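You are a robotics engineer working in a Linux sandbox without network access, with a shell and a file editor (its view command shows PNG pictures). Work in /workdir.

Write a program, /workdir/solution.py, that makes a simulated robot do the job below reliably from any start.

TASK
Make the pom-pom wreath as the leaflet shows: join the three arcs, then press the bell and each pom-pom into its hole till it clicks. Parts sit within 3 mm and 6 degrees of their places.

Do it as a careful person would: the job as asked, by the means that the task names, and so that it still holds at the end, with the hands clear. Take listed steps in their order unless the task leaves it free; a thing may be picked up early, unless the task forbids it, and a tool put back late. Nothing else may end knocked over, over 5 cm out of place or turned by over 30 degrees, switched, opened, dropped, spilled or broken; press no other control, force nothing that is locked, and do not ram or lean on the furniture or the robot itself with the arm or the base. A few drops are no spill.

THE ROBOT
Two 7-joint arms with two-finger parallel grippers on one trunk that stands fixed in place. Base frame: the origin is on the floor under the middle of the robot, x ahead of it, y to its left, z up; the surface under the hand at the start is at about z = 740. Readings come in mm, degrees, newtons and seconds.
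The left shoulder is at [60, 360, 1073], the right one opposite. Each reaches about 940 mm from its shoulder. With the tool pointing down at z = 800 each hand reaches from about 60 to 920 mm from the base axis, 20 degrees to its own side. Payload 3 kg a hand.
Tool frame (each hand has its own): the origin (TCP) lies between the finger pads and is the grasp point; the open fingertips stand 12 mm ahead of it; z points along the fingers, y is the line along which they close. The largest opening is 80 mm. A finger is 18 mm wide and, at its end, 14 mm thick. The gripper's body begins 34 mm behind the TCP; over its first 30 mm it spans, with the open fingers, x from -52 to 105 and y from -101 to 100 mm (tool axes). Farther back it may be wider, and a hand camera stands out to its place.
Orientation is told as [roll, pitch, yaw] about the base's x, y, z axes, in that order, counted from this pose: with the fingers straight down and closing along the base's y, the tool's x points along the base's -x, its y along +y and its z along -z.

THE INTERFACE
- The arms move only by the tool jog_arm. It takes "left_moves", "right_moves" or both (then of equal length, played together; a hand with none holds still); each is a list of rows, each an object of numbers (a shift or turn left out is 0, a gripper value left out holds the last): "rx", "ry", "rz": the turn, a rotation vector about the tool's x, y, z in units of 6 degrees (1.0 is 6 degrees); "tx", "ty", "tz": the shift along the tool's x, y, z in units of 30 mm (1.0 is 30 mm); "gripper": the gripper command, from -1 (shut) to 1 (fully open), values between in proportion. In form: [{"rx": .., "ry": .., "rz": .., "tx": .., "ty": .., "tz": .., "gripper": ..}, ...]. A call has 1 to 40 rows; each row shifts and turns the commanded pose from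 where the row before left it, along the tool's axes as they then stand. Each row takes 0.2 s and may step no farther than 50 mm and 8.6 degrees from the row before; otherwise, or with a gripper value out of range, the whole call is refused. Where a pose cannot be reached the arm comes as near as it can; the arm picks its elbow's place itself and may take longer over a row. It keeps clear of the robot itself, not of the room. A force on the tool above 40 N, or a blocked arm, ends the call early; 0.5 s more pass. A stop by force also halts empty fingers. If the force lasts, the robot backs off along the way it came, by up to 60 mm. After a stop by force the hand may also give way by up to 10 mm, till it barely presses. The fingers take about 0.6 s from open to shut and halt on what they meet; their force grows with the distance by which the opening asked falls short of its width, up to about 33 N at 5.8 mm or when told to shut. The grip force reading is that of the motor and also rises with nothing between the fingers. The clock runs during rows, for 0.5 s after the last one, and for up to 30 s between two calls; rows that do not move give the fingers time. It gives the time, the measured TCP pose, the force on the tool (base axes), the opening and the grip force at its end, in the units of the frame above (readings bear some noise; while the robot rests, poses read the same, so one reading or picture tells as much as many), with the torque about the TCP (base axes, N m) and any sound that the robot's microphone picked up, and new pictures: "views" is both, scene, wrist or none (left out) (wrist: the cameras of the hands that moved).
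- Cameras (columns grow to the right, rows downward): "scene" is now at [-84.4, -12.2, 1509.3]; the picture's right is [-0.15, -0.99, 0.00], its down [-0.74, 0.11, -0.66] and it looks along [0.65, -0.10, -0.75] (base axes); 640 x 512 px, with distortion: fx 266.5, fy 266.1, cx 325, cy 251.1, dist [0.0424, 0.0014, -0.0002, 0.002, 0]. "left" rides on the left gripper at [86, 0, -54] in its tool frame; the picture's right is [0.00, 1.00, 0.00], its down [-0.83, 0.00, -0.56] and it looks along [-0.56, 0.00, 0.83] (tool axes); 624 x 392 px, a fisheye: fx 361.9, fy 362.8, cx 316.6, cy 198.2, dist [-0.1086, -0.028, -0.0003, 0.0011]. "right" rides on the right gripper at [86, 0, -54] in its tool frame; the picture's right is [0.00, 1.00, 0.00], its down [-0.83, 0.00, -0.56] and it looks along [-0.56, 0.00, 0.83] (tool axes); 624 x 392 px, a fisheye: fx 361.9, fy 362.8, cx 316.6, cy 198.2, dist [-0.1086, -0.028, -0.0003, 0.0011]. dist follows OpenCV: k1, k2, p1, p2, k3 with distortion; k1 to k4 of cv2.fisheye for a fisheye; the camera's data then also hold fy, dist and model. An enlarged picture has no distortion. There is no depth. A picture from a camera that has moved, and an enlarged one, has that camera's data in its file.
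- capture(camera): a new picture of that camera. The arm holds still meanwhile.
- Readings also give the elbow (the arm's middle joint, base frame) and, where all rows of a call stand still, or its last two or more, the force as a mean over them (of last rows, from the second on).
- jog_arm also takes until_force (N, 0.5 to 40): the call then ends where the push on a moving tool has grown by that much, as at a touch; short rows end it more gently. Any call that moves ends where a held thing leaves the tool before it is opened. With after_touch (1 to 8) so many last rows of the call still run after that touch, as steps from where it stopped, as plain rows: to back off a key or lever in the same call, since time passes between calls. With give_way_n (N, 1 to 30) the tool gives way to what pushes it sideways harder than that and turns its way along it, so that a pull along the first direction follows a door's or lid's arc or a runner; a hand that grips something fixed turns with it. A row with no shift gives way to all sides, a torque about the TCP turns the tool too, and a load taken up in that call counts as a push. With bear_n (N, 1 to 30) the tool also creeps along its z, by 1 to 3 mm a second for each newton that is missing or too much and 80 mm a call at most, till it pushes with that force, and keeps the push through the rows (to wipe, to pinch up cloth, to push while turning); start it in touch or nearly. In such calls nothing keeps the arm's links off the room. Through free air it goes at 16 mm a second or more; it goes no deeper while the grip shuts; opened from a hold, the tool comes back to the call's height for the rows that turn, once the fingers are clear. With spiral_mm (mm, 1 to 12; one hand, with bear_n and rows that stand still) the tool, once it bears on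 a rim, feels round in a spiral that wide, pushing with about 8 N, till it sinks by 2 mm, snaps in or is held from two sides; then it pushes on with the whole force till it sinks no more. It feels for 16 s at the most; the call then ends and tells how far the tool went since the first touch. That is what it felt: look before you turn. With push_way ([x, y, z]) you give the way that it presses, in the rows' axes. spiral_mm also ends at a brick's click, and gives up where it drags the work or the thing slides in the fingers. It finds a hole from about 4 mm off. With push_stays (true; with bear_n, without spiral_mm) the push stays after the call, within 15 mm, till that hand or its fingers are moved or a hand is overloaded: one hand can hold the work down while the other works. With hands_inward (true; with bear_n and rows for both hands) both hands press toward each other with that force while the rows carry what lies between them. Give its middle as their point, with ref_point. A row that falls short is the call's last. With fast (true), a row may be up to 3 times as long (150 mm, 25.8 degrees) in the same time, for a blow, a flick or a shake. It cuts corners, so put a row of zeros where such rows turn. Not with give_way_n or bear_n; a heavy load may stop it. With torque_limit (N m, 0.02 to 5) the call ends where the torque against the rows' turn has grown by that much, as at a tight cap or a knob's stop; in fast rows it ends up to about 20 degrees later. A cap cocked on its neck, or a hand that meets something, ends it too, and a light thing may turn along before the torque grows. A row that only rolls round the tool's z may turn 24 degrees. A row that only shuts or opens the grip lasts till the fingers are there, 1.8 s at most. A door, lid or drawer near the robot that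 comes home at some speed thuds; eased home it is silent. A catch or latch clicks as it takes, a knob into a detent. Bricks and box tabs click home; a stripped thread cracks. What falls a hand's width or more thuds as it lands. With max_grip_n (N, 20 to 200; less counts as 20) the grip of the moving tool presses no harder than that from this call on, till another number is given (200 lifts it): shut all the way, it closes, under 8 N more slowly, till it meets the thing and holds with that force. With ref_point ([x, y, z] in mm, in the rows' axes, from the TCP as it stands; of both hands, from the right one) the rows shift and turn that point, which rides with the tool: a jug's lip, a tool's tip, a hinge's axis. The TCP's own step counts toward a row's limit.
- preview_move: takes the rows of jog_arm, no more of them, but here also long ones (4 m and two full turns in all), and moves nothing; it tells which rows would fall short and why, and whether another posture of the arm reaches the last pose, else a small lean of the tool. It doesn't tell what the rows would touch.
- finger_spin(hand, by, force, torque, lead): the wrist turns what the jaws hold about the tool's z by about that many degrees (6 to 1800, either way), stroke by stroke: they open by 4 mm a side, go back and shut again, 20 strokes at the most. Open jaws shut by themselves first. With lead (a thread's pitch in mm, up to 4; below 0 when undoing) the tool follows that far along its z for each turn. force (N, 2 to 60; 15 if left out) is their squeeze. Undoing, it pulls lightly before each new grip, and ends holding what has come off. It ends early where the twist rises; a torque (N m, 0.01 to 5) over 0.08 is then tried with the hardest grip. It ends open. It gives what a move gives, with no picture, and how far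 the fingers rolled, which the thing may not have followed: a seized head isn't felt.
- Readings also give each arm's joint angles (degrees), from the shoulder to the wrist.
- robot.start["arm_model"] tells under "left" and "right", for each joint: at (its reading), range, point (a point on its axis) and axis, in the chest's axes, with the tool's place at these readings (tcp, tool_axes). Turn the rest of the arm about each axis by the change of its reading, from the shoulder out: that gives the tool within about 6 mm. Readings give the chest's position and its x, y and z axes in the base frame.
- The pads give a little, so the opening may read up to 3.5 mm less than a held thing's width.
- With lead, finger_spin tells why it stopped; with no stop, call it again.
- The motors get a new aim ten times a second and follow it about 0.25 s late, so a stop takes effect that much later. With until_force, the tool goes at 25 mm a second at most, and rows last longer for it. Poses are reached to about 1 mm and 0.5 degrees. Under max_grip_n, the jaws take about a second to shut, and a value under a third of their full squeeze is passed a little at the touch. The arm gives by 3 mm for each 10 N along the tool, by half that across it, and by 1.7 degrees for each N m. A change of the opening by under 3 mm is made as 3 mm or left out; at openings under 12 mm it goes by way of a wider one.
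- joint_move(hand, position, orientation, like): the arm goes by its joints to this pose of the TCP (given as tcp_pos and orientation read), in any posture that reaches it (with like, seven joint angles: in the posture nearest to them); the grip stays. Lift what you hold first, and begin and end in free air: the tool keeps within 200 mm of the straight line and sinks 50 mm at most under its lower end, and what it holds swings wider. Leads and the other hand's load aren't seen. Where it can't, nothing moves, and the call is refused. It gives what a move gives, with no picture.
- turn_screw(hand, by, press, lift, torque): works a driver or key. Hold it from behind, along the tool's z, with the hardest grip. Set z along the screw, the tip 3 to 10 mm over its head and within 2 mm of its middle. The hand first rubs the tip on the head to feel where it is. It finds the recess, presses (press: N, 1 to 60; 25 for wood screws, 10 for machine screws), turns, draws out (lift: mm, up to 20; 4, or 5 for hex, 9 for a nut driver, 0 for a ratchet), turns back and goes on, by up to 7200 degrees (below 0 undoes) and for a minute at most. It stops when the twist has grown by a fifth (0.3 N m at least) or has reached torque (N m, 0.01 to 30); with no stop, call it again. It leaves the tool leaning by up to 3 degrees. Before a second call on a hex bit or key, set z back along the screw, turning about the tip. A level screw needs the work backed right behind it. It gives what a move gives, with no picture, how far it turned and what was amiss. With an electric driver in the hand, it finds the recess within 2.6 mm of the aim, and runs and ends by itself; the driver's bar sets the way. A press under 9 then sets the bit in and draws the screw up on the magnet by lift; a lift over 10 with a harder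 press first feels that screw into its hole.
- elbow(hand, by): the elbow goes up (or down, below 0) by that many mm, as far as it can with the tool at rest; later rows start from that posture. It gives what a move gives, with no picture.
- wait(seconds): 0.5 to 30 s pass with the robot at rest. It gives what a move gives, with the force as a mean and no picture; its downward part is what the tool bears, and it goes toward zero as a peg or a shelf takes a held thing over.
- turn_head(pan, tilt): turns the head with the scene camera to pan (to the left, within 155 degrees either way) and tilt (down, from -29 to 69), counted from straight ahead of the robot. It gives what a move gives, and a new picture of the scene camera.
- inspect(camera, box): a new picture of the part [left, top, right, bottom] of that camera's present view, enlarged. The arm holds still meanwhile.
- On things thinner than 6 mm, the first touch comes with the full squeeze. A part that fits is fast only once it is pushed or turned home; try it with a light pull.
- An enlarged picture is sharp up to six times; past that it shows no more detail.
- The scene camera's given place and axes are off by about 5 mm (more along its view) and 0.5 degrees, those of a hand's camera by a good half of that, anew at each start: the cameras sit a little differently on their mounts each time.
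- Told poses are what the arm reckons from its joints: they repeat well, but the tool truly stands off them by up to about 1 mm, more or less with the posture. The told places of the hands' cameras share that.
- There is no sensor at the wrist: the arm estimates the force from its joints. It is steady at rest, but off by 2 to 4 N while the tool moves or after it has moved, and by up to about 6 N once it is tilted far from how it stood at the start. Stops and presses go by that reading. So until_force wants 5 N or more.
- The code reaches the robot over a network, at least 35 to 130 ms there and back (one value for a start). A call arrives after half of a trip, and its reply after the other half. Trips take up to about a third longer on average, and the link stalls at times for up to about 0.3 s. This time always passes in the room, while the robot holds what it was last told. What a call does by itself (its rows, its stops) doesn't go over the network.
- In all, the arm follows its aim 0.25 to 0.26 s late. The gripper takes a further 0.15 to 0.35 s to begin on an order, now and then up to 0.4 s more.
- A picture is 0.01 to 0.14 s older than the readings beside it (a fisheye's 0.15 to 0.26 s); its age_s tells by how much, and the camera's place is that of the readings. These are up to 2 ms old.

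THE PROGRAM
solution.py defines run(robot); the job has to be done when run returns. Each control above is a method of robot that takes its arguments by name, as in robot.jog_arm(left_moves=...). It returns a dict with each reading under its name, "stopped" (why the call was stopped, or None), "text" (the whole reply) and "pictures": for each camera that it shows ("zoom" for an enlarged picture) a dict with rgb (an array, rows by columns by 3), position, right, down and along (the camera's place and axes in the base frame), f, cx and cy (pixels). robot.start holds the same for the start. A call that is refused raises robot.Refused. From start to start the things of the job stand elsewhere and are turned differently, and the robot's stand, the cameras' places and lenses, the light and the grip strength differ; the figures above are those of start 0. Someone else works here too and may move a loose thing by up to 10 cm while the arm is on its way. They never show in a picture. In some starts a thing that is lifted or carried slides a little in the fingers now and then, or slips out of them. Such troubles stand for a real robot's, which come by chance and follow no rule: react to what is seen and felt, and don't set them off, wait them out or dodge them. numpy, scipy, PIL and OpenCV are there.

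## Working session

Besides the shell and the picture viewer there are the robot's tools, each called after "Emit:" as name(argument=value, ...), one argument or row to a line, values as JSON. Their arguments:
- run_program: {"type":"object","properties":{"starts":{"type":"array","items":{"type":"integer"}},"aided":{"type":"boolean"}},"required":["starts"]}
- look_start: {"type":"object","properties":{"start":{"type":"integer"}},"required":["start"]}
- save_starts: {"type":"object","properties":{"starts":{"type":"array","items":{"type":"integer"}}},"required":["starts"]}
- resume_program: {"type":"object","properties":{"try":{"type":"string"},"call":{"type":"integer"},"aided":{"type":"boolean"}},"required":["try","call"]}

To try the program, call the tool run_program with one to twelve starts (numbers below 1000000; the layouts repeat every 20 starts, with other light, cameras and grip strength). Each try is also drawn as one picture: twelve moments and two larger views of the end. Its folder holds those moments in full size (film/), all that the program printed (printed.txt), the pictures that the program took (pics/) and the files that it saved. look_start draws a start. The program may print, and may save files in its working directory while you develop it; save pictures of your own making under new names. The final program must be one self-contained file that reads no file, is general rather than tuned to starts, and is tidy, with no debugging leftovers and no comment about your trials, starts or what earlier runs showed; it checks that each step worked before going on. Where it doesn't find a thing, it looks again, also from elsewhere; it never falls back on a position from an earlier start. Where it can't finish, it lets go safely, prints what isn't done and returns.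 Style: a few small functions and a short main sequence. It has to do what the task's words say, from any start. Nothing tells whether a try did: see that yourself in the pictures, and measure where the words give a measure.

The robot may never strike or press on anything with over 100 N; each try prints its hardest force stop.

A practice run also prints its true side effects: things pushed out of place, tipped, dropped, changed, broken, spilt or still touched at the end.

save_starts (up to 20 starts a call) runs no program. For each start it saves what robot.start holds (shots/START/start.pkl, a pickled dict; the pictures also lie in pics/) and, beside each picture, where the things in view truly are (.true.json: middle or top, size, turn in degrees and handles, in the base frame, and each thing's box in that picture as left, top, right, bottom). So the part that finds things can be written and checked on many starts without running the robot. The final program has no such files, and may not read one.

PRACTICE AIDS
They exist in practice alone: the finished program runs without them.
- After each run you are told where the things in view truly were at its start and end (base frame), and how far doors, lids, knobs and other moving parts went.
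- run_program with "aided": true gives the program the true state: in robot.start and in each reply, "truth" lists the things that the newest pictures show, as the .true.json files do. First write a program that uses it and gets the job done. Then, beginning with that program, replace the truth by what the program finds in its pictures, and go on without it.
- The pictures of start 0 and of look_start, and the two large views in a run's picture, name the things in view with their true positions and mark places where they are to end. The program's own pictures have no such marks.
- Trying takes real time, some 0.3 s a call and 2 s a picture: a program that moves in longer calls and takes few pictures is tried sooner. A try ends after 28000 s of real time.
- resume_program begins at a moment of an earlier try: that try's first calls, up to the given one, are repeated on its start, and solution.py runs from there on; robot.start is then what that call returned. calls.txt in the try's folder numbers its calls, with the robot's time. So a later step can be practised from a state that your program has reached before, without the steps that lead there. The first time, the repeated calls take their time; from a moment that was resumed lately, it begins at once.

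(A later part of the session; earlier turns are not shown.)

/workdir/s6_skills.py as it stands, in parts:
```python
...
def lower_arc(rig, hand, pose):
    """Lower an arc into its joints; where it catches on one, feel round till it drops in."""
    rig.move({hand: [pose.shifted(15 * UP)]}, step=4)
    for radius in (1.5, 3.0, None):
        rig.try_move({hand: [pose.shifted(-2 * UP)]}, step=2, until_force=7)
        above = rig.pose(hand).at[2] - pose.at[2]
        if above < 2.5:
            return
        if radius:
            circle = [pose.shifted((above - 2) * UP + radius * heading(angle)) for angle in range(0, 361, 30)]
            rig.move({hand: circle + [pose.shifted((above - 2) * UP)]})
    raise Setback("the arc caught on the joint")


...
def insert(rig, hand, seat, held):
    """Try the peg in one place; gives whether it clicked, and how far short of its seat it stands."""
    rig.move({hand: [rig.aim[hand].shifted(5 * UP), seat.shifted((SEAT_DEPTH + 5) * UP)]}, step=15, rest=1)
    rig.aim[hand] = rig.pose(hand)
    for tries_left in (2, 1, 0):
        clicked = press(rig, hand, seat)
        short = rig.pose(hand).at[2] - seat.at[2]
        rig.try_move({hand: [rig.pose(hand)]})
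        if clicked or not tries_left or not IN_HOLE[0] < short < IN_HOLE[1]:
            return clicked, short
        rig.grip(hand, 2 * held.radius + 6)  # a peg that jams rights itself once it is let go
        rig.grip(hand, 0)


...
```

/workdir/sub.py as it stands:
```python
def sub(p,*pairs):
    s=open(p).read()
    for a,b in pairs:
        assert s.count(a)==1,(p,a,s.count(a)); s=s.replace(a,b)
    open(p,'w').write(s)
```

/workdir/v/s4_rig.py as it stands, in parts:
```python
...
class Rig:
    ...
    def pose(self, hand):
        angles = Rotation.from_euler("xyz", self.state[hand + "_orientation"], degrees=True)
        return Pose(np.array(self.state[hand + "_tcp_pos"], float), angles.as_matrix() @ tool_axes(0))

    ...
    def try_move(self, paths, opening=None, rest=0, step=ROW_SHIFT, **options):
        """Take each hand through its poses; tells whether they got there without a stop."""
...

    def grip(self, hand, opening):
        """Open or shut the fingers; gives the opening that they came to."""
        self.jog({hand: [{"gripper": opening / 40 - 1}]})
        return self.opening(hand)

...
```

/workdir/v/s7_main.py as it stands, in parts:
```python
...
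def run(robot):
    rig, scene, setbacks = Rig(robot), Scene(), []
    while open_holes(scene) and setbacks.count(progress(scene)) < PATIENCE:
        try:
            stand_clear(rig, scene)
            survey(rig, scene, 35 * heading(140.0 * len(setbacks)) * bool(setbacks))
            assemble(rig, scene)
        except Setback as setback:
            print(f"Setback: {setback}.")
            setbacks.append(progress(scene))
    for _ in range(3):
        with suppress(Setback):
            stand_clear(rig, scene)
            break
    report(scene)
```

```bash
cd /workdir && for s in 60 69 63 73 67; do echo == $s; grep -n 'SETBACK' runs/031_start$s/log.txt | cut -c1-230; done; echo; grep -n -B22 -A3 'cannot be reached' runs/031_start60/log.txt | cut -c1-200
```

```text
== 60
69: 374.5 c179 SETBACK the peg of a red pom-pom cannot be reached ['fit_ball']
== 69
110: 591.6 c309 SETBACK the peg of a green pom-pom cannot be reached ['fit_ball']
== 63
39: 198.5 c96 SETBACK the arm was stopped: stopped in row 8 (right hand): the force on the tool changed by as much as was asked; the commanded pose now lies on the row's line, as far along as the tool got ['fit_ball', 'lay_ball_as
46: 257.7 c115 SETBACK the arm was stopped: stopped in row 8 (right hand): the force on the tool changed by as much as was asked; the commanded pose now lies on the row's line, as far along as the tool got ['fit_ball', 'lay_ball_a
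54: 331.8 c142 SETBACK the bell is not where it was seen ['fit_ball']
== 73
20: 128.2 c54 SETBACK the arm was stopped: stopped in row 8 (left hand): the force on the tool changed by as much as was asked; the commanded pose now lies on the row's line, as far along as the tool got ['join_arc', 'join_arc', '
133: 724.9 c366 SETBACK the arm was stopped: stopped in row 10 (right hand): the held thing left the tool; the commanded pose is now the measured one ['fit_ball', 'hand_over']
== 67
32: 196.3 c85 SETBACK the arc has slid in the fingers ['join_arc', 'join_arc']
46: 303.4 c123 SETBACK the bell is not where it was seen ['fit_ball']
58: 385.6 c157 SETBACK the arm was stopped: stopped in row 5 (right hand): the held thing left the tool; the commanded pose is now the measured one ['fit_ball', 'hand_over']
160: 901.9 c447 SETBACK the arm was stopped: stopped in row 5 (left hand): the held thing left the tool; the commanded pose is now the measured one ['fit_ball', 'lay_ball_aside', 'grasp']

47- 256.8 c119   grasped right [ 512.7 -376.5  762.4] [  0.    0.3 104. ] err [0.  0.2 0.4] w 4.5 cost -11
48- 263.2 c122   taker sees [-0.5  0.  -0.3]
49- 276.7 c130   tip left [ 5.6  0.2 32.7] off [0.6 0.2 0.6]
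50- 279.3 c132   fit find_hole 3 [0 1 3 6 7 8] moved [ 0.4 -1.4  1.1] [-0.4 -0.   0. ]
51- 283.7 c135    jog press left [-0.1 -0.6  5. ] [ 0.  -0.1 -0.2] F [-0.3, -1.7, 4.6] w 37.9 
52- 285.0 c136    jog press left [-0.2 -0.3 -0.7] [ 0.  -0.1 -0.2] F [-1.1, -0.8, 6.4] w 37.9 ['heard: snap']
53- 285.0 c136   press True yaw -75
54- 288.1 c139 fit_ball red 8
55- 291.5 c141   observe red True [809.   49.4 759.1] moved [ 0.3  0.2 -0.1] peg 6 el -39 turned 1 False 0
56- 297.4 c143   observe red True [808.   49.4 760.3] moved [-1.   0.   1.2] peg 14 el -26 turned 15 True 360
57- 297.4 c143  aside red [808.   49.4 760.3] el -26 True
58- 304.4 c145   observe red True [807.9  49.7 760.5] moved [-0.   0.3  0.2] peg 14 el -26 turned 0 True 360
59- 311.1 c149   grasped left [805.7  50.3 767.5] [  0.  -12.   -0.1] err [-0.8  0.6  0.2] w 38.2 cost 5
60- 317.9 c153  aside red [558.  222.  760.5] el -18 True
61- 324.7 c155   observe red True [560.6 222.3 760. ] moved [ 2.6  0.3 -0.5] peg 21 el -26 turned 10 False 469
62- 331.8 c159   grasped left [560.4 221.8 760.8] [   0.    -0.1 -140. ] err [-0.2 -0.5 -0.2] w 38.7 cost -10
63- 342.2 c165   observe red True [563.1 223.8 760. ] moved [ 5.1  1.8 -0.5] peg 112 el -30 turned 11 False 513
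64- 348.3 c167   observe red True [562.6 224.  760.7] moved [-0.5  0.2  0.7] peg 112 el -30 turned 0 False 513
65- 356.6 c169   observe red True [562.2 224.5 760.6] moved [-0.4  0.5 -0.1] peg 114 el -25 turned 5 True 651
66- 356.6 c169  aside red [562.2 224.5 760.6] el -25 True
67- 361.5 c171   observe red True [562.4 224.4 760.7] moved [ 0.1 -0.1  0.1] peg 113 el -28 turned 3 True 1093
68- 368.1 c175   grasped left [562.8 224.2 761.7] [  0.    0.3 -70.1] err [ 0.4 -0.2  0. ] w 37.9 cost -11
69: 374.5 c179 SETBACK the peg of a red pom-pom cannot be reached ['fit_ball']
70- 374.5 c179 stand_clear
71- 407.3 c195 survey [([430.0, -62.0], 270, 3, True)] r558,226 g639,-77 g659,-8 g814,-312 w540,138 w559,-428 w743,102 w760,-222 w804,-399 w881,326?
72- 407.3 c195 fit_ball red 8
```

```bash
cd /workdir && grep -n 'survey\|bell' runs/031_start61/log.txt | cut -c1-300 | head -20; ls runs/031_start61 | head -20; sed -n 30,50p runs/031_start63/log.txt | cut -c1-200; sed -n 10,24p runs/031_start73/log.txt | cut -c1-220
```

```text
2:  28.5 c13 survey [([558.0, -35.0], 112, 1, False), ([602.0, -129.0], 14, 1, True), ([607.0, -212.0], 266, 1, False)] b632,-538 r715,-402 r749,-38 g355,99 g560,-138 g544,-553 w423,-51 w443,-289 w629,-39 w627,108 w643,-297 w746,-475
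37: 210.7 c98 fit_ball bell 0
38: 219.6 c100   observe bell False [ 633.  -538.1  756.5] moved [0. 0. 0.] peg 124 el -1 turned 0 True 284
39: 219.6 c100 SETBACK the bell is not where it was seen ['fit_ball']
41: 253.7 c116 survey [([414.0, -80.0], 269, 3, True)] b821,-514 r715,-402 r750,-38 g355,99 g621,-126 g544,-553? w443,-289 w540,310 w601,-215 w627,109 w748,-473 w450,-524
42: 253.7 c116 fit_ball bell 0
43: 253.7 c116  aside bell [ 821.9 -514.2  757.1] el -19 True
44: 269.7 c118   observe bell True [ 820.5 -513.3  758.3] moved [-1.4  0.9  1.1] peg 109 el -29 turned 11 True 142
46: 290.6 c128   observe bell True [ 556.4 -287.   757.5] moved [ 0.4  1.  -0.5] peg 150 el 1 turned 3 True 662
calls.txt
d_fit_0092_c36.pkl
d_fit_0109_c46.pkl
d_fit_0129_c58.pkl
d_fit_0133_c60.pkl
d_fit_0144_c66.pkl
d_fit_0153_c72.pkl
d_fit_0179_c84.pkl
d_fit_0187_c86.pkl
d_fit_0202_c92.pkl
d_fit_0210_c98.pkl
d_obs_0158.pkz
d_obs_0219.pkz
d_obs_0507.pkz
d_obs_0528.pkz
d_obs_0547.pkz
d_scene_0028_c13.pkl
d_scene_0253_c116.pkl
d_state_0109_c46.pkl
d_state_0153_c72.pkl
 177.6 c84   grasped right [ 583.3 -244.   753.9] [-0.4 -0.1  2. ] err [-0.6 -0.2 -0.1] w 44.3 cost -10
 181.5 c86   fit join_arc 1 [1 2 3] moved [ 4.4 -1.1 -0.3] [-0.   0.4  3.6]
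 182.7 c87    jog lower_arc right [-0.8  0.5 14.8] [-0.1  0.1  0.2] F [0.9, 1.6, -1.6] w 43.8 
 185.3 c88    jog lower_arc right [0.4 0.5 1. ] [ 0.  -0.1  0.1] F [1.4, 0.5, 0.0] w 43.8 ['touch']
 190.7 c92   fit look_at_ring 3 [ 0  1  2  3  4  5  6  7  8  9 10 11] moved [-0.8 -0.4  1.3] [-0.2  0.2  0.1]
 190.7 c92 fit_ball bell 0
 190.7 c92  aside bell [ 708.2 -315.6  758.1] el 85 True
 194.5 c94   observe bell True [ 708.1 -315.9  758.9] moved [-0.1 -0.3  0.9] peg 94 el 88 turned 4 True 733
 198.5 c96    jog grasp right [ 705.5 -309.4  776.7]  F [-0.3, 0.1, 2.7] w 41.0 ['touch']
 198.5 c96 SETBACK the arm was stopped: stopped in row 8 (right hand): the force on the tool changed by as much as was asked; the commanded pose now lies on the row's line, as far along as the tool go
 198.5 c96 stand_clear
 234.4 c111 survey [([510.0, 0.0], 30, 3, True)] b708,-315 r442,-300 r723,277 g367,-134 g567,363 g699,-278 w425,-205 w713,-426 w749,-234 w767,192 w285,-92 w310,71
 234.4 c111 fit_ball bell 0
 234.4 c111  aside bell [ 708.3 -315.1  757.5] el 83 True
 253.7 c113   observe bell True [ 708.  -315.8  759.1] moved [-0.3 -0.7  1.6] peg 97 el 88 turned 6 True 621
 257.7 c115    jog grasp right [ 704.9 -309.4  776.8]  F [0.7, -0.4, 1.4] w 40.6 ['touch']
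 257.7 c115 SETBACK the arm was stopped: stopped in row 8 (right hand): the force on the tool changed by as much as was asked; the commanded pose now lies on the row's line, as far along as the tool g
 257.7 c115 stand_clear
 292.9 c130 survey [([510.0, -2.0], 31, 3, True)] b708,-314 r441,-300 r723,277 g367,-134 g566,363 g700,-277 w425,-205 w713,-426 w750,-234 w767,192 w285,-92 w309,71
 292.9 c130 fit_ball bell 0
 292.9 c130  aside bell [ 708.3 -314.8  757.5] el 83 True
  78.3 c28   fit look_at_arc 1 [0 1 2 3] moved [-0.5 -0.5  1.1] [0.1 0.1 0.1]
  85.2 c32   grasped left [776.9 -26.6 756.7] [ -0.  -24.  -74.3] err [-0.  -0.3  0.3] w 44.5 cost 8
  95.1 c38   fit look_at_arc 1 [0 1 2 3] moved [ 0.1 -0.2  1.3] [-0.   0.1 -2.8]
  95.1 c38 join_arc
  95.1 c38  aside green [550.2 111.6 759.5] el -3 True
  99.5 c40   observe green True [550.5 110.4 760.6] moved [ 0.3 -1.2  1.1] peg 90 el -3 turned 0 True 769
 106.8 c44   grasped left [550.7 110.8 761.7] [  -0.2    0.1 -119.9] err [0.2 0.4 0.1] w 38.6 cost -8
 119.5 c50   fit look_at_ring 1 [0 1 2 3] moved [-0.6  1.2  0.7] [-0.1 -0.   0.1]
 124.8 c52   fit look_at_arc 1 [0 1 2 3] moved [ 0.  -0.3  0.9] [-0.   0.   2.5]
 128.2 c54    jog grasp left [518.8  -4.3 764.7]  F [-0.3, -0.2, 1.7] w 61.6 ['touch']
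 128.2 c54 SETBACK the arm was stopped: stopped in row 8 (left hand): the force on the tool changed by as much as was asked; the commanded pose now lies on the row's line, as far along as the tool got ['join_arc', 'join_
 128.2 c54 stand_clear
 165.0 c70 survey [([579.0, -34.0], 190, 1, False), ([470.0, -43.0], 208, 1, True), ([647.0, -162.0], 284, 1, False)] b725,-482 r508,-273 r809,-336 g532,163 g659,-262 g682,36 w538,-440 w660,329 w747,-102 w803,-405 w838,2
 165.0 c70 lay_hanger
 165.0 c70 site [470.   0. 752.] 150
```

```bash
cd /workdir && cat dev.py | head -120
```

```text
# offline helpers
import glob, json, time, pickle, sys
import camlib
from camlib import truth
for _f in sorted(glob.glob('s[1-7]_*.py')): exec(compile(open(_f).read(),_f,'exec'))
def show(im,name='a',s=1):
    im=np.asarray(im)
    if im.dtype==bool: im=im*255
    im=np.clip(im,0,255).astype(np.uint8)
    if s!=1: im=cv2.resize(im,None,fx=s,fy=s,interpolation=cv2.INTER_AREA)
    cv2.imwrite(f'v/{name}.png',im[...,::-1] if im.ndim==3 else im)
MOUNT=np.array([[0,1,0],[-0.8275,0,-0.5615],[-0.5615,0,0.8275]])
def toolpose(p):
    A=np.array([p['right'],p['down'],p['along']]); R=A.T@MOUNT
    return Pose(p['position']-R@np.array([86,0,-54.]),R)
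def finger_corners(pose,width):
    out=[]
    for s in (1,-1):
        for (y0,y1),(z0,z1) in (((0,15),(-6,13)),((0,28),(-36,-2))):
            out.append(pose.to_base(np.array([[x,s*(width/2+y),z] for x in (-13,13) for y in (y0-3,y1+3) for z in (z0,z1+3)])))
    return out
def load_survey(run,n=12):
    cams={h:Camera() for h in HANDS}
    return [View(p,cams[p['cam']],finger_corners(toolpose(p),2)) for p in camlib.survey(run)[:n]],cams
def true_balls(s):
    out=[]
    for t in truth(s):
        k=[k for k in RADIUS if k in t['name']]
        if k and ('pom' in t['name'] or 'bell' in t['name']):
            tl=np.radians(t['tilt']); d=heading(t['yaw'])*np.sin(tl)-UP*np.cos(tl)
            out.append(Ball(k[0],np.array(t['centre'])-6*d,d))
    return out
def true_arcs(s):
    out=[]
    for t in truth(s):
        if 'arc' in t['name']:
            h='hanger' in t['name']; a=t['yaw']+90
            out.append(Arc(at_height(np.array(t['centre'])-(79.25 if h else 69.75)*heading(a),ARC_TOP),a,1,h))
    return out
def true_blocks(s):
    return [(np.array(t['centre']),t['yaw']) for t in truth(s) if 'block' in t['name']]
COL={'bell':(220,180,0),'red':(220,0,0),'green':(0,130,0),'white':(255,255,255)}
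def px(p,k=0.5): return np.rint(np.stack([(600-p[...,1])*k,(1000-p[...,0])*k],-1)).astype(np.int32)
def plot(s,k=0.5):
    im=np.full((int(800*k),int(1200*k),3),150,np.uint8)
    for c,yaw in true_blocks(s):
        cv2.fillPoly(im,[px(c+np.array([60*a*heading(yaw)+92.5*b*heading(yaw+90) for a,b in((1,1),(1,-1),(-1,-1),(-1,1))]),k)],(160,120,60))
    for a in true_arcs(s):
        cv2.fillPoly(im,[px(a.outline(),k)],(230,190,130))
        if a.has_loop: cv2.fillPoly(im,[px(a.loop(),k)],(220,0,0))
    for b in true_balls(s):
        cv2.circle(im,tuple(px(b.at,k).tolist()),int(b.radius*k),COL[b.kind],-1); cv2.line(im,tuple(px(b.at,k).tolist()),tuple(px(b.at+32*b.peg,k).tolist()),(0,0,0),2)
    cv2.putText(im,str(s),(5,20),0,.7,(0,0,0),2)
    return im
def calibrated(s):
    V,cams=load_survey(f'010_start{s}')
    for h,(a,b,c) in pickle.load(open(f'v/cal{s}.pkl','rb')).items(): cams[h].shift,cams[h].twist,cams[h].grey=a,b,c
    return V
def draw_scene(sc):
    H=sc.heights(); im=np.dstack([np.clip(60+(H-TABLE)*3,0,255),np.clip(60+(H-TABLE)*1.5,0,255),np.clip(60+(H-TABLE)*.7,0,255)]).astype(np.uint8)
    c=lambda p:tuple(np.rint(to_cells(p)[::-1]).astype(int).tolist())
    for b in sc.balls:
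        cv2.circle(im,c(b.at),6,COL[b.kind],-1)
        if b.peg is not None: cv2.line(im,c(b.at),c(b.at+32*b.peg),(0,255,255) if b.peg_is_sure else (0,0,255),1)
    for a in sc.all_arcs():
        if a.has_loop: cv2.fillPoly(im,[np.rint(to_cells(a.loop())[:,::-1]).astype(np.int32)],(255,0,255))
    return im[::-1,::-1]
def ball_tile(view,b,half=40,step=0.6):
    P,ax=facing(view,b.at,half,step); rgb,_=view.sample(P); im=np.ascontiguousarray(np.clip(rgb,0,255).astype(np.uint8)); n=len(im)//2; D=np.linalg.norm(b.at-view.at)
    cv2.circle(im,(n*16,n*16),int(b.radius/step*16),(0,0,255),1,cv2.LINE_AA,4)
    if b.peg is not None:
        m=b.peg*(b.radius+12)@ax.T; m=m[:2]*D/(D+m[2])/step
        cv2.circle(im,(int(n+m[1]),int(n+m[0])),3,(0,255,0) if b.peg_is_sure else (255,0,255),-1)
        cv2.putText(im,'%d z%.0f %d'%(np.degrees(np.arcsin(b.peg[2])),b.at[2],np.max(b.evidence)),(2,12),0,.42,(255,255,0),1)
    return im
def unplain(x):
    if isinstance(x,tuple) and x[0]=='View':
        v=View(x[1],unplain(x[2])); v.clear=x[3]; return v
    if isinstance(x,tuple):
        o=object.__new__(globals()[x[0]]); vars(o).update({k:unplain(v) for k,v in x[1].items()}); return o
    if isinstance(x,list): return [unplain(v) for v in x]
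    if isinstance(x,dict): return {k:unplain(v) for k,v in x.items()}
    return x
def undump(run,name): return unplain(pickle.load(open(glob.glob(f'runs/{run}*/d_{name}*.pkl')[0],'rb')))
def fit_pic(view,frame,count,**k):
    im=np.ascontiguousarray(view.picture['rgb']*np.where(view.clear,1,.7)[...,None]).astype(np.uint8); H=ARC_FRAME_HOLES[:4*count]
    f,shown=fit_frame(view,frame,count,**k)
    for p in view.project(frame.to_base(H)): cv2.circle(im,tuple(np.rint(p).astype(int).tolist()),2,(0,0,255),-1)
    for i,p in enumerate(view.project(f.to_base(H))): cv2.circle(im,tuple(np.rint(p).astype(int).tolist()),12,(0,255,0) if i in shown else (255,0,0),1)
    return im
np.set_printoptions(precision=2, suppress=True, linewidth=200)
def survey_of(run,first=0):
    sc,cams=undump(run,'scene'); cams=dict(zip(HANDS,cams))
    V=[View(p,cams[p['cam']],finger_corners(toolpose(p),2)) for p in camlib.survey(run)[first:first+12]]
    return V,sc
def layers_pic(V):
    high,_=fuse(V,BLOCK_TOP,3.0); low,seen=fuse(V,746,0.5)
    a=np.dstack([128+200*low[0],128+200*low[1],128+100*low[2]]); b=np.dstack([255*is_wood(*low[:2]),255*is_wood(*high[:2]),255*(low[1]>0.35)])
    return np.vstack([a[::-1,::-1],b[::-1,::-1]])
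```

```bash
cd /workdir && ls runs/031_start61/film | head -20; ls runs/031_start61 | grep -v '^d_'; sed -n 1,38p runs/031_start61/log.txt | cut -c1-170
```

```text
00_0s.png
01_60s.png
02_85s.png
03_122s.png
04_171s.png
05_232s.png
06_338s.png
07_421s.png
08_578s.png
09_791s.png
10_877s.png
11_1022s.png
calls.txt
film
film.png
joints.npy
log.txt
pics
printed.txt
solution.py
tiles.png
   0.0 c0 stand_clear
  28.5 c13 survey [([558.0, -35.0], 112, 1, False), ([602.0, -129.0], 14, 1, True), ([607.0, -212.0], 266, 1, False)] b632,-538 r715,-402 r749,-38 g355,99 g560,-138 g544,
  28.5 c13 lay_hanger
  28.5 c13 site [410. -80. 752.] 270
  28.5 c13  aside white [423.8 -51.2 759.6] el 3 True
  54.7 c15   observe white True [424.4 -51.6 760.1] moved [ 0.6 -0.4  0.5] peg 72 el 5 turned 2 True 901
  61.5 c19   grasped left [424.5 -51.3 760.9] [  -0.1    0.2 -110. ] err [ 0.1  0.3 -0.2] w 38.8 cost -11
  68.8 c23 carry_arc
  68.8 c23  aside white [629.1 -39.7 771.7] el 4 True
  75.6 c26   observe white True [628.6 -39.1 772.8] moved [-0.4  0.6  1.1] peg 102 el -1 turned 5 True 202
  82.5 c30   grasped right [628.4 -38.8 773.7] [ -0.1  -0.1 100. ] err [-0.2  0.3 -0.1] w 38.8 cost -10
  92.1 c36   fit look_at_arc 1 [0 1 2] moved [-2.6  1.8 -0.1] [-0.  -0.   0.8]
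  98.9 c40   grasped right [670.9 -76.8 753.7] [  0.1  -0.1 125.7] err [-0.5 -0.2 -0.3] w 43.2 cost -6
 109.5 c46   fit look_at_arc 1 [0 1 2] moved [1.1 0.1 0. ] [-0.   0.  -0.6]
 109.5 c46 join_arc
 109.5 c46  aside green [ 560.2 -138.5  760.5] el -2 True
 112.8 c48   observe green True [ 559.7 -138.1  760.4] moved [-0.6  0.4 -0.1] peg -118 el 3 turned 5 True 876
 119.7 c52   grasped right [ 559.3 -138.2  760.8] [-0.1  0.1 60.1] err [-0.4 -0.1 -0.6] w 38.8 cost -11
 129.5 c58   fit look_at_ring 1 [0 1 2 3] moved [-1.  -0.5 -0.3] [ 0.  -0.1  0. ]
 133.6 c60   fit look_at_arc 1 [0 1 2 3] moved [-0.5  0.3 -0.1] [ 0.  -0.1 -1.3]
 140.1 c64   grasped right [524.5  46.8 754.2] [  -0.1    0.  -159.5] err [-0.6 -0.3  0.2] w 44.2 cost -9
 144.5 c66   fit join_arc 1 [1 2 3] moved [0.4 1.6 0.4] [-0.1 -0.1 -0. ]
 145.8 c67    jog lower_arc right [-0.2  0.5 15.3] [-0.3  0.1 -0.4] F [0.7, -0.4, 0.0] w 44.2 
 148.2 c68    jog lower_arc right [0.6 0.5 0.4] [ 0.2  0.1 -0.4] F [-2.2, -1.0, 4.8] w 44.2 
 153.4 c72   fit look_at_ring 2 [0 1 2 3 4 5 6 7] moved [ 0.6 -0.3  0.3] [-0.  -0.4 -0.4]
 153.4 c72 join_arc
 153.4 c72  aside white [ 643.6 -297.8  772.4] el 2 True
 158.0 c74   observe white True [ 643.5 -296.9  773. ] moved [-0.1  0.9  0.6] peg 19 el -8 turned 9 False 11
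 165.3 c78   grasped right [ 643.5 -296.7  774.2] [-0.1  0.2 49.9] err [0.  0.2 0.2] w 38.8 cost -11
 179.3 c84   fit look_at_ring 2 [0 1 2 3 4 5 6 7] moved [ 0.5 -0.1  0. ] [-0.2 -0.2  0.1]
 187.2 c86   fit look_at_arc 1 [0 1 2 3] moved [-0.7  1.4 -0.1] [ 0.   0.1 -1.2]
 193.8 c90   grasped right [ 579.  -293.8  754. ] [  0.2   0.  -19.2] err [0.3 0.2 0. ] w 44.2 cost -4
 202.1 c92   fit join_arc 1 [2 3] moved [1.3 0.8 0.1] [-0.   0.  -0.6]
 203.4 c93    jog lower_arc right [-0.1  0.7 14.6] [-0.1  0.2  0.3] F [0.5, -0.6, -0.7] w 44.2 
 205.9 c94    jog lower_arc right [0.7 0.4 0.6] [-0.1  0.1  0.3] F [0.4, -0.6, 1.2] w 44.2 ['touch']
 210.7 c98   fit look_at_ring 3 [ 0  1  2  3  4  5  6  7  8  9 10 11] moved [ 0.6  0.2 -0.2] [ 0.1 -0.3 -0.3]
 210.7 c98 fit_ball bell 0
 219.6 c100   observe bell False [ 633.  -538.1  756.5] moved [0. 0. 0.] peg 124 el -1 turned 0 True 284
```

```bash
cd /workdir && python3 -c "
import cv2,numpy as np,glob
f=sorted(glob.glob('runs/031_start61/film/*.png'))[:6]
im=[cv2.imread(x) for x in f]; print(im[0].shape)
im=[cv2.resize(x,(640,int(640*x.shape[0]/x.shape[1]))) for x in im]
cv2.imwrite('v/a.png',np.vstack([np.hstack(im[:3]),np.hstack(im[3:])]))"
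```

```text
(400, 640, 3)
```

View /workdir/v/a.png

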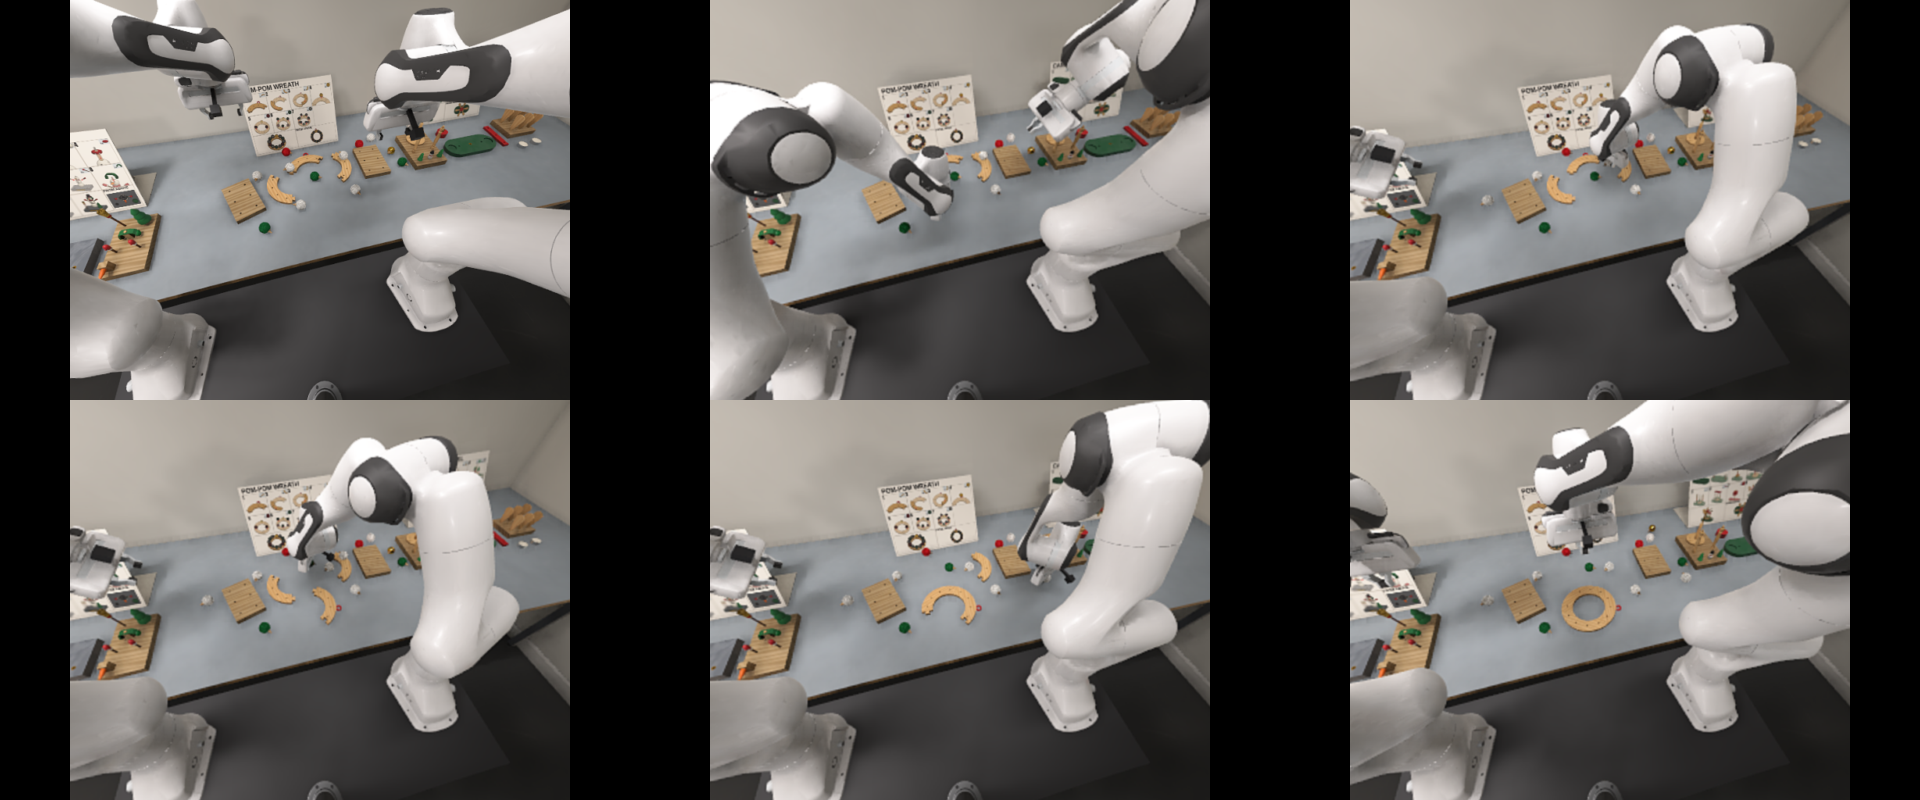

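```bash
cd /workdir && python3 - <<'E'
from sub import sub
sub('s6_skills.py',("""        if above < 2.5:
            return
""","""        if above < 2.5:
            return rig.ease(hand)
"""),("""        rig.try_move({hand: [rig.pose(hand)]})
        if clicked""","""        rig.ease(hand)
        if clicked"""))
sub('s4_rig.py',('''    def grip(self, hand, opening):''','''    def ease(self, hand):
        """Stop pushing, and stay there."""
        self.try_move({hand: [self.pose(hand)]})

    def grip(self, hand, opening):'''))
sub('s7_main.py',("""        except Setback as setback:
""","""        except (Setback, ValueError) as setback:  # the latter from a fit that has nothing to go on
"""))
E
./build.sh && awk 'length>120' solution.py | head; python3 -m pyflakes solution.py 2>&1 | head; grep -n -i 'start\|trial\|run ' solution.py | grep -v 'start\.\|start,\|start)\|start:' | head -20
./build.sh 20
```

```text
1614 solution.py
python3.13: No module named pyflakes
871:        self.robot, self.state = robot, robot.start
903:        self.sounds += "".join(line for line in self.state["text"].splitlines() if line.startswith("heard"))
1145:    return [pose for pose in (rise, fall) if pose.at[2] > (start if pose is rise else goal).at[2] + 1] + [goal]
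1744 solution.py
```

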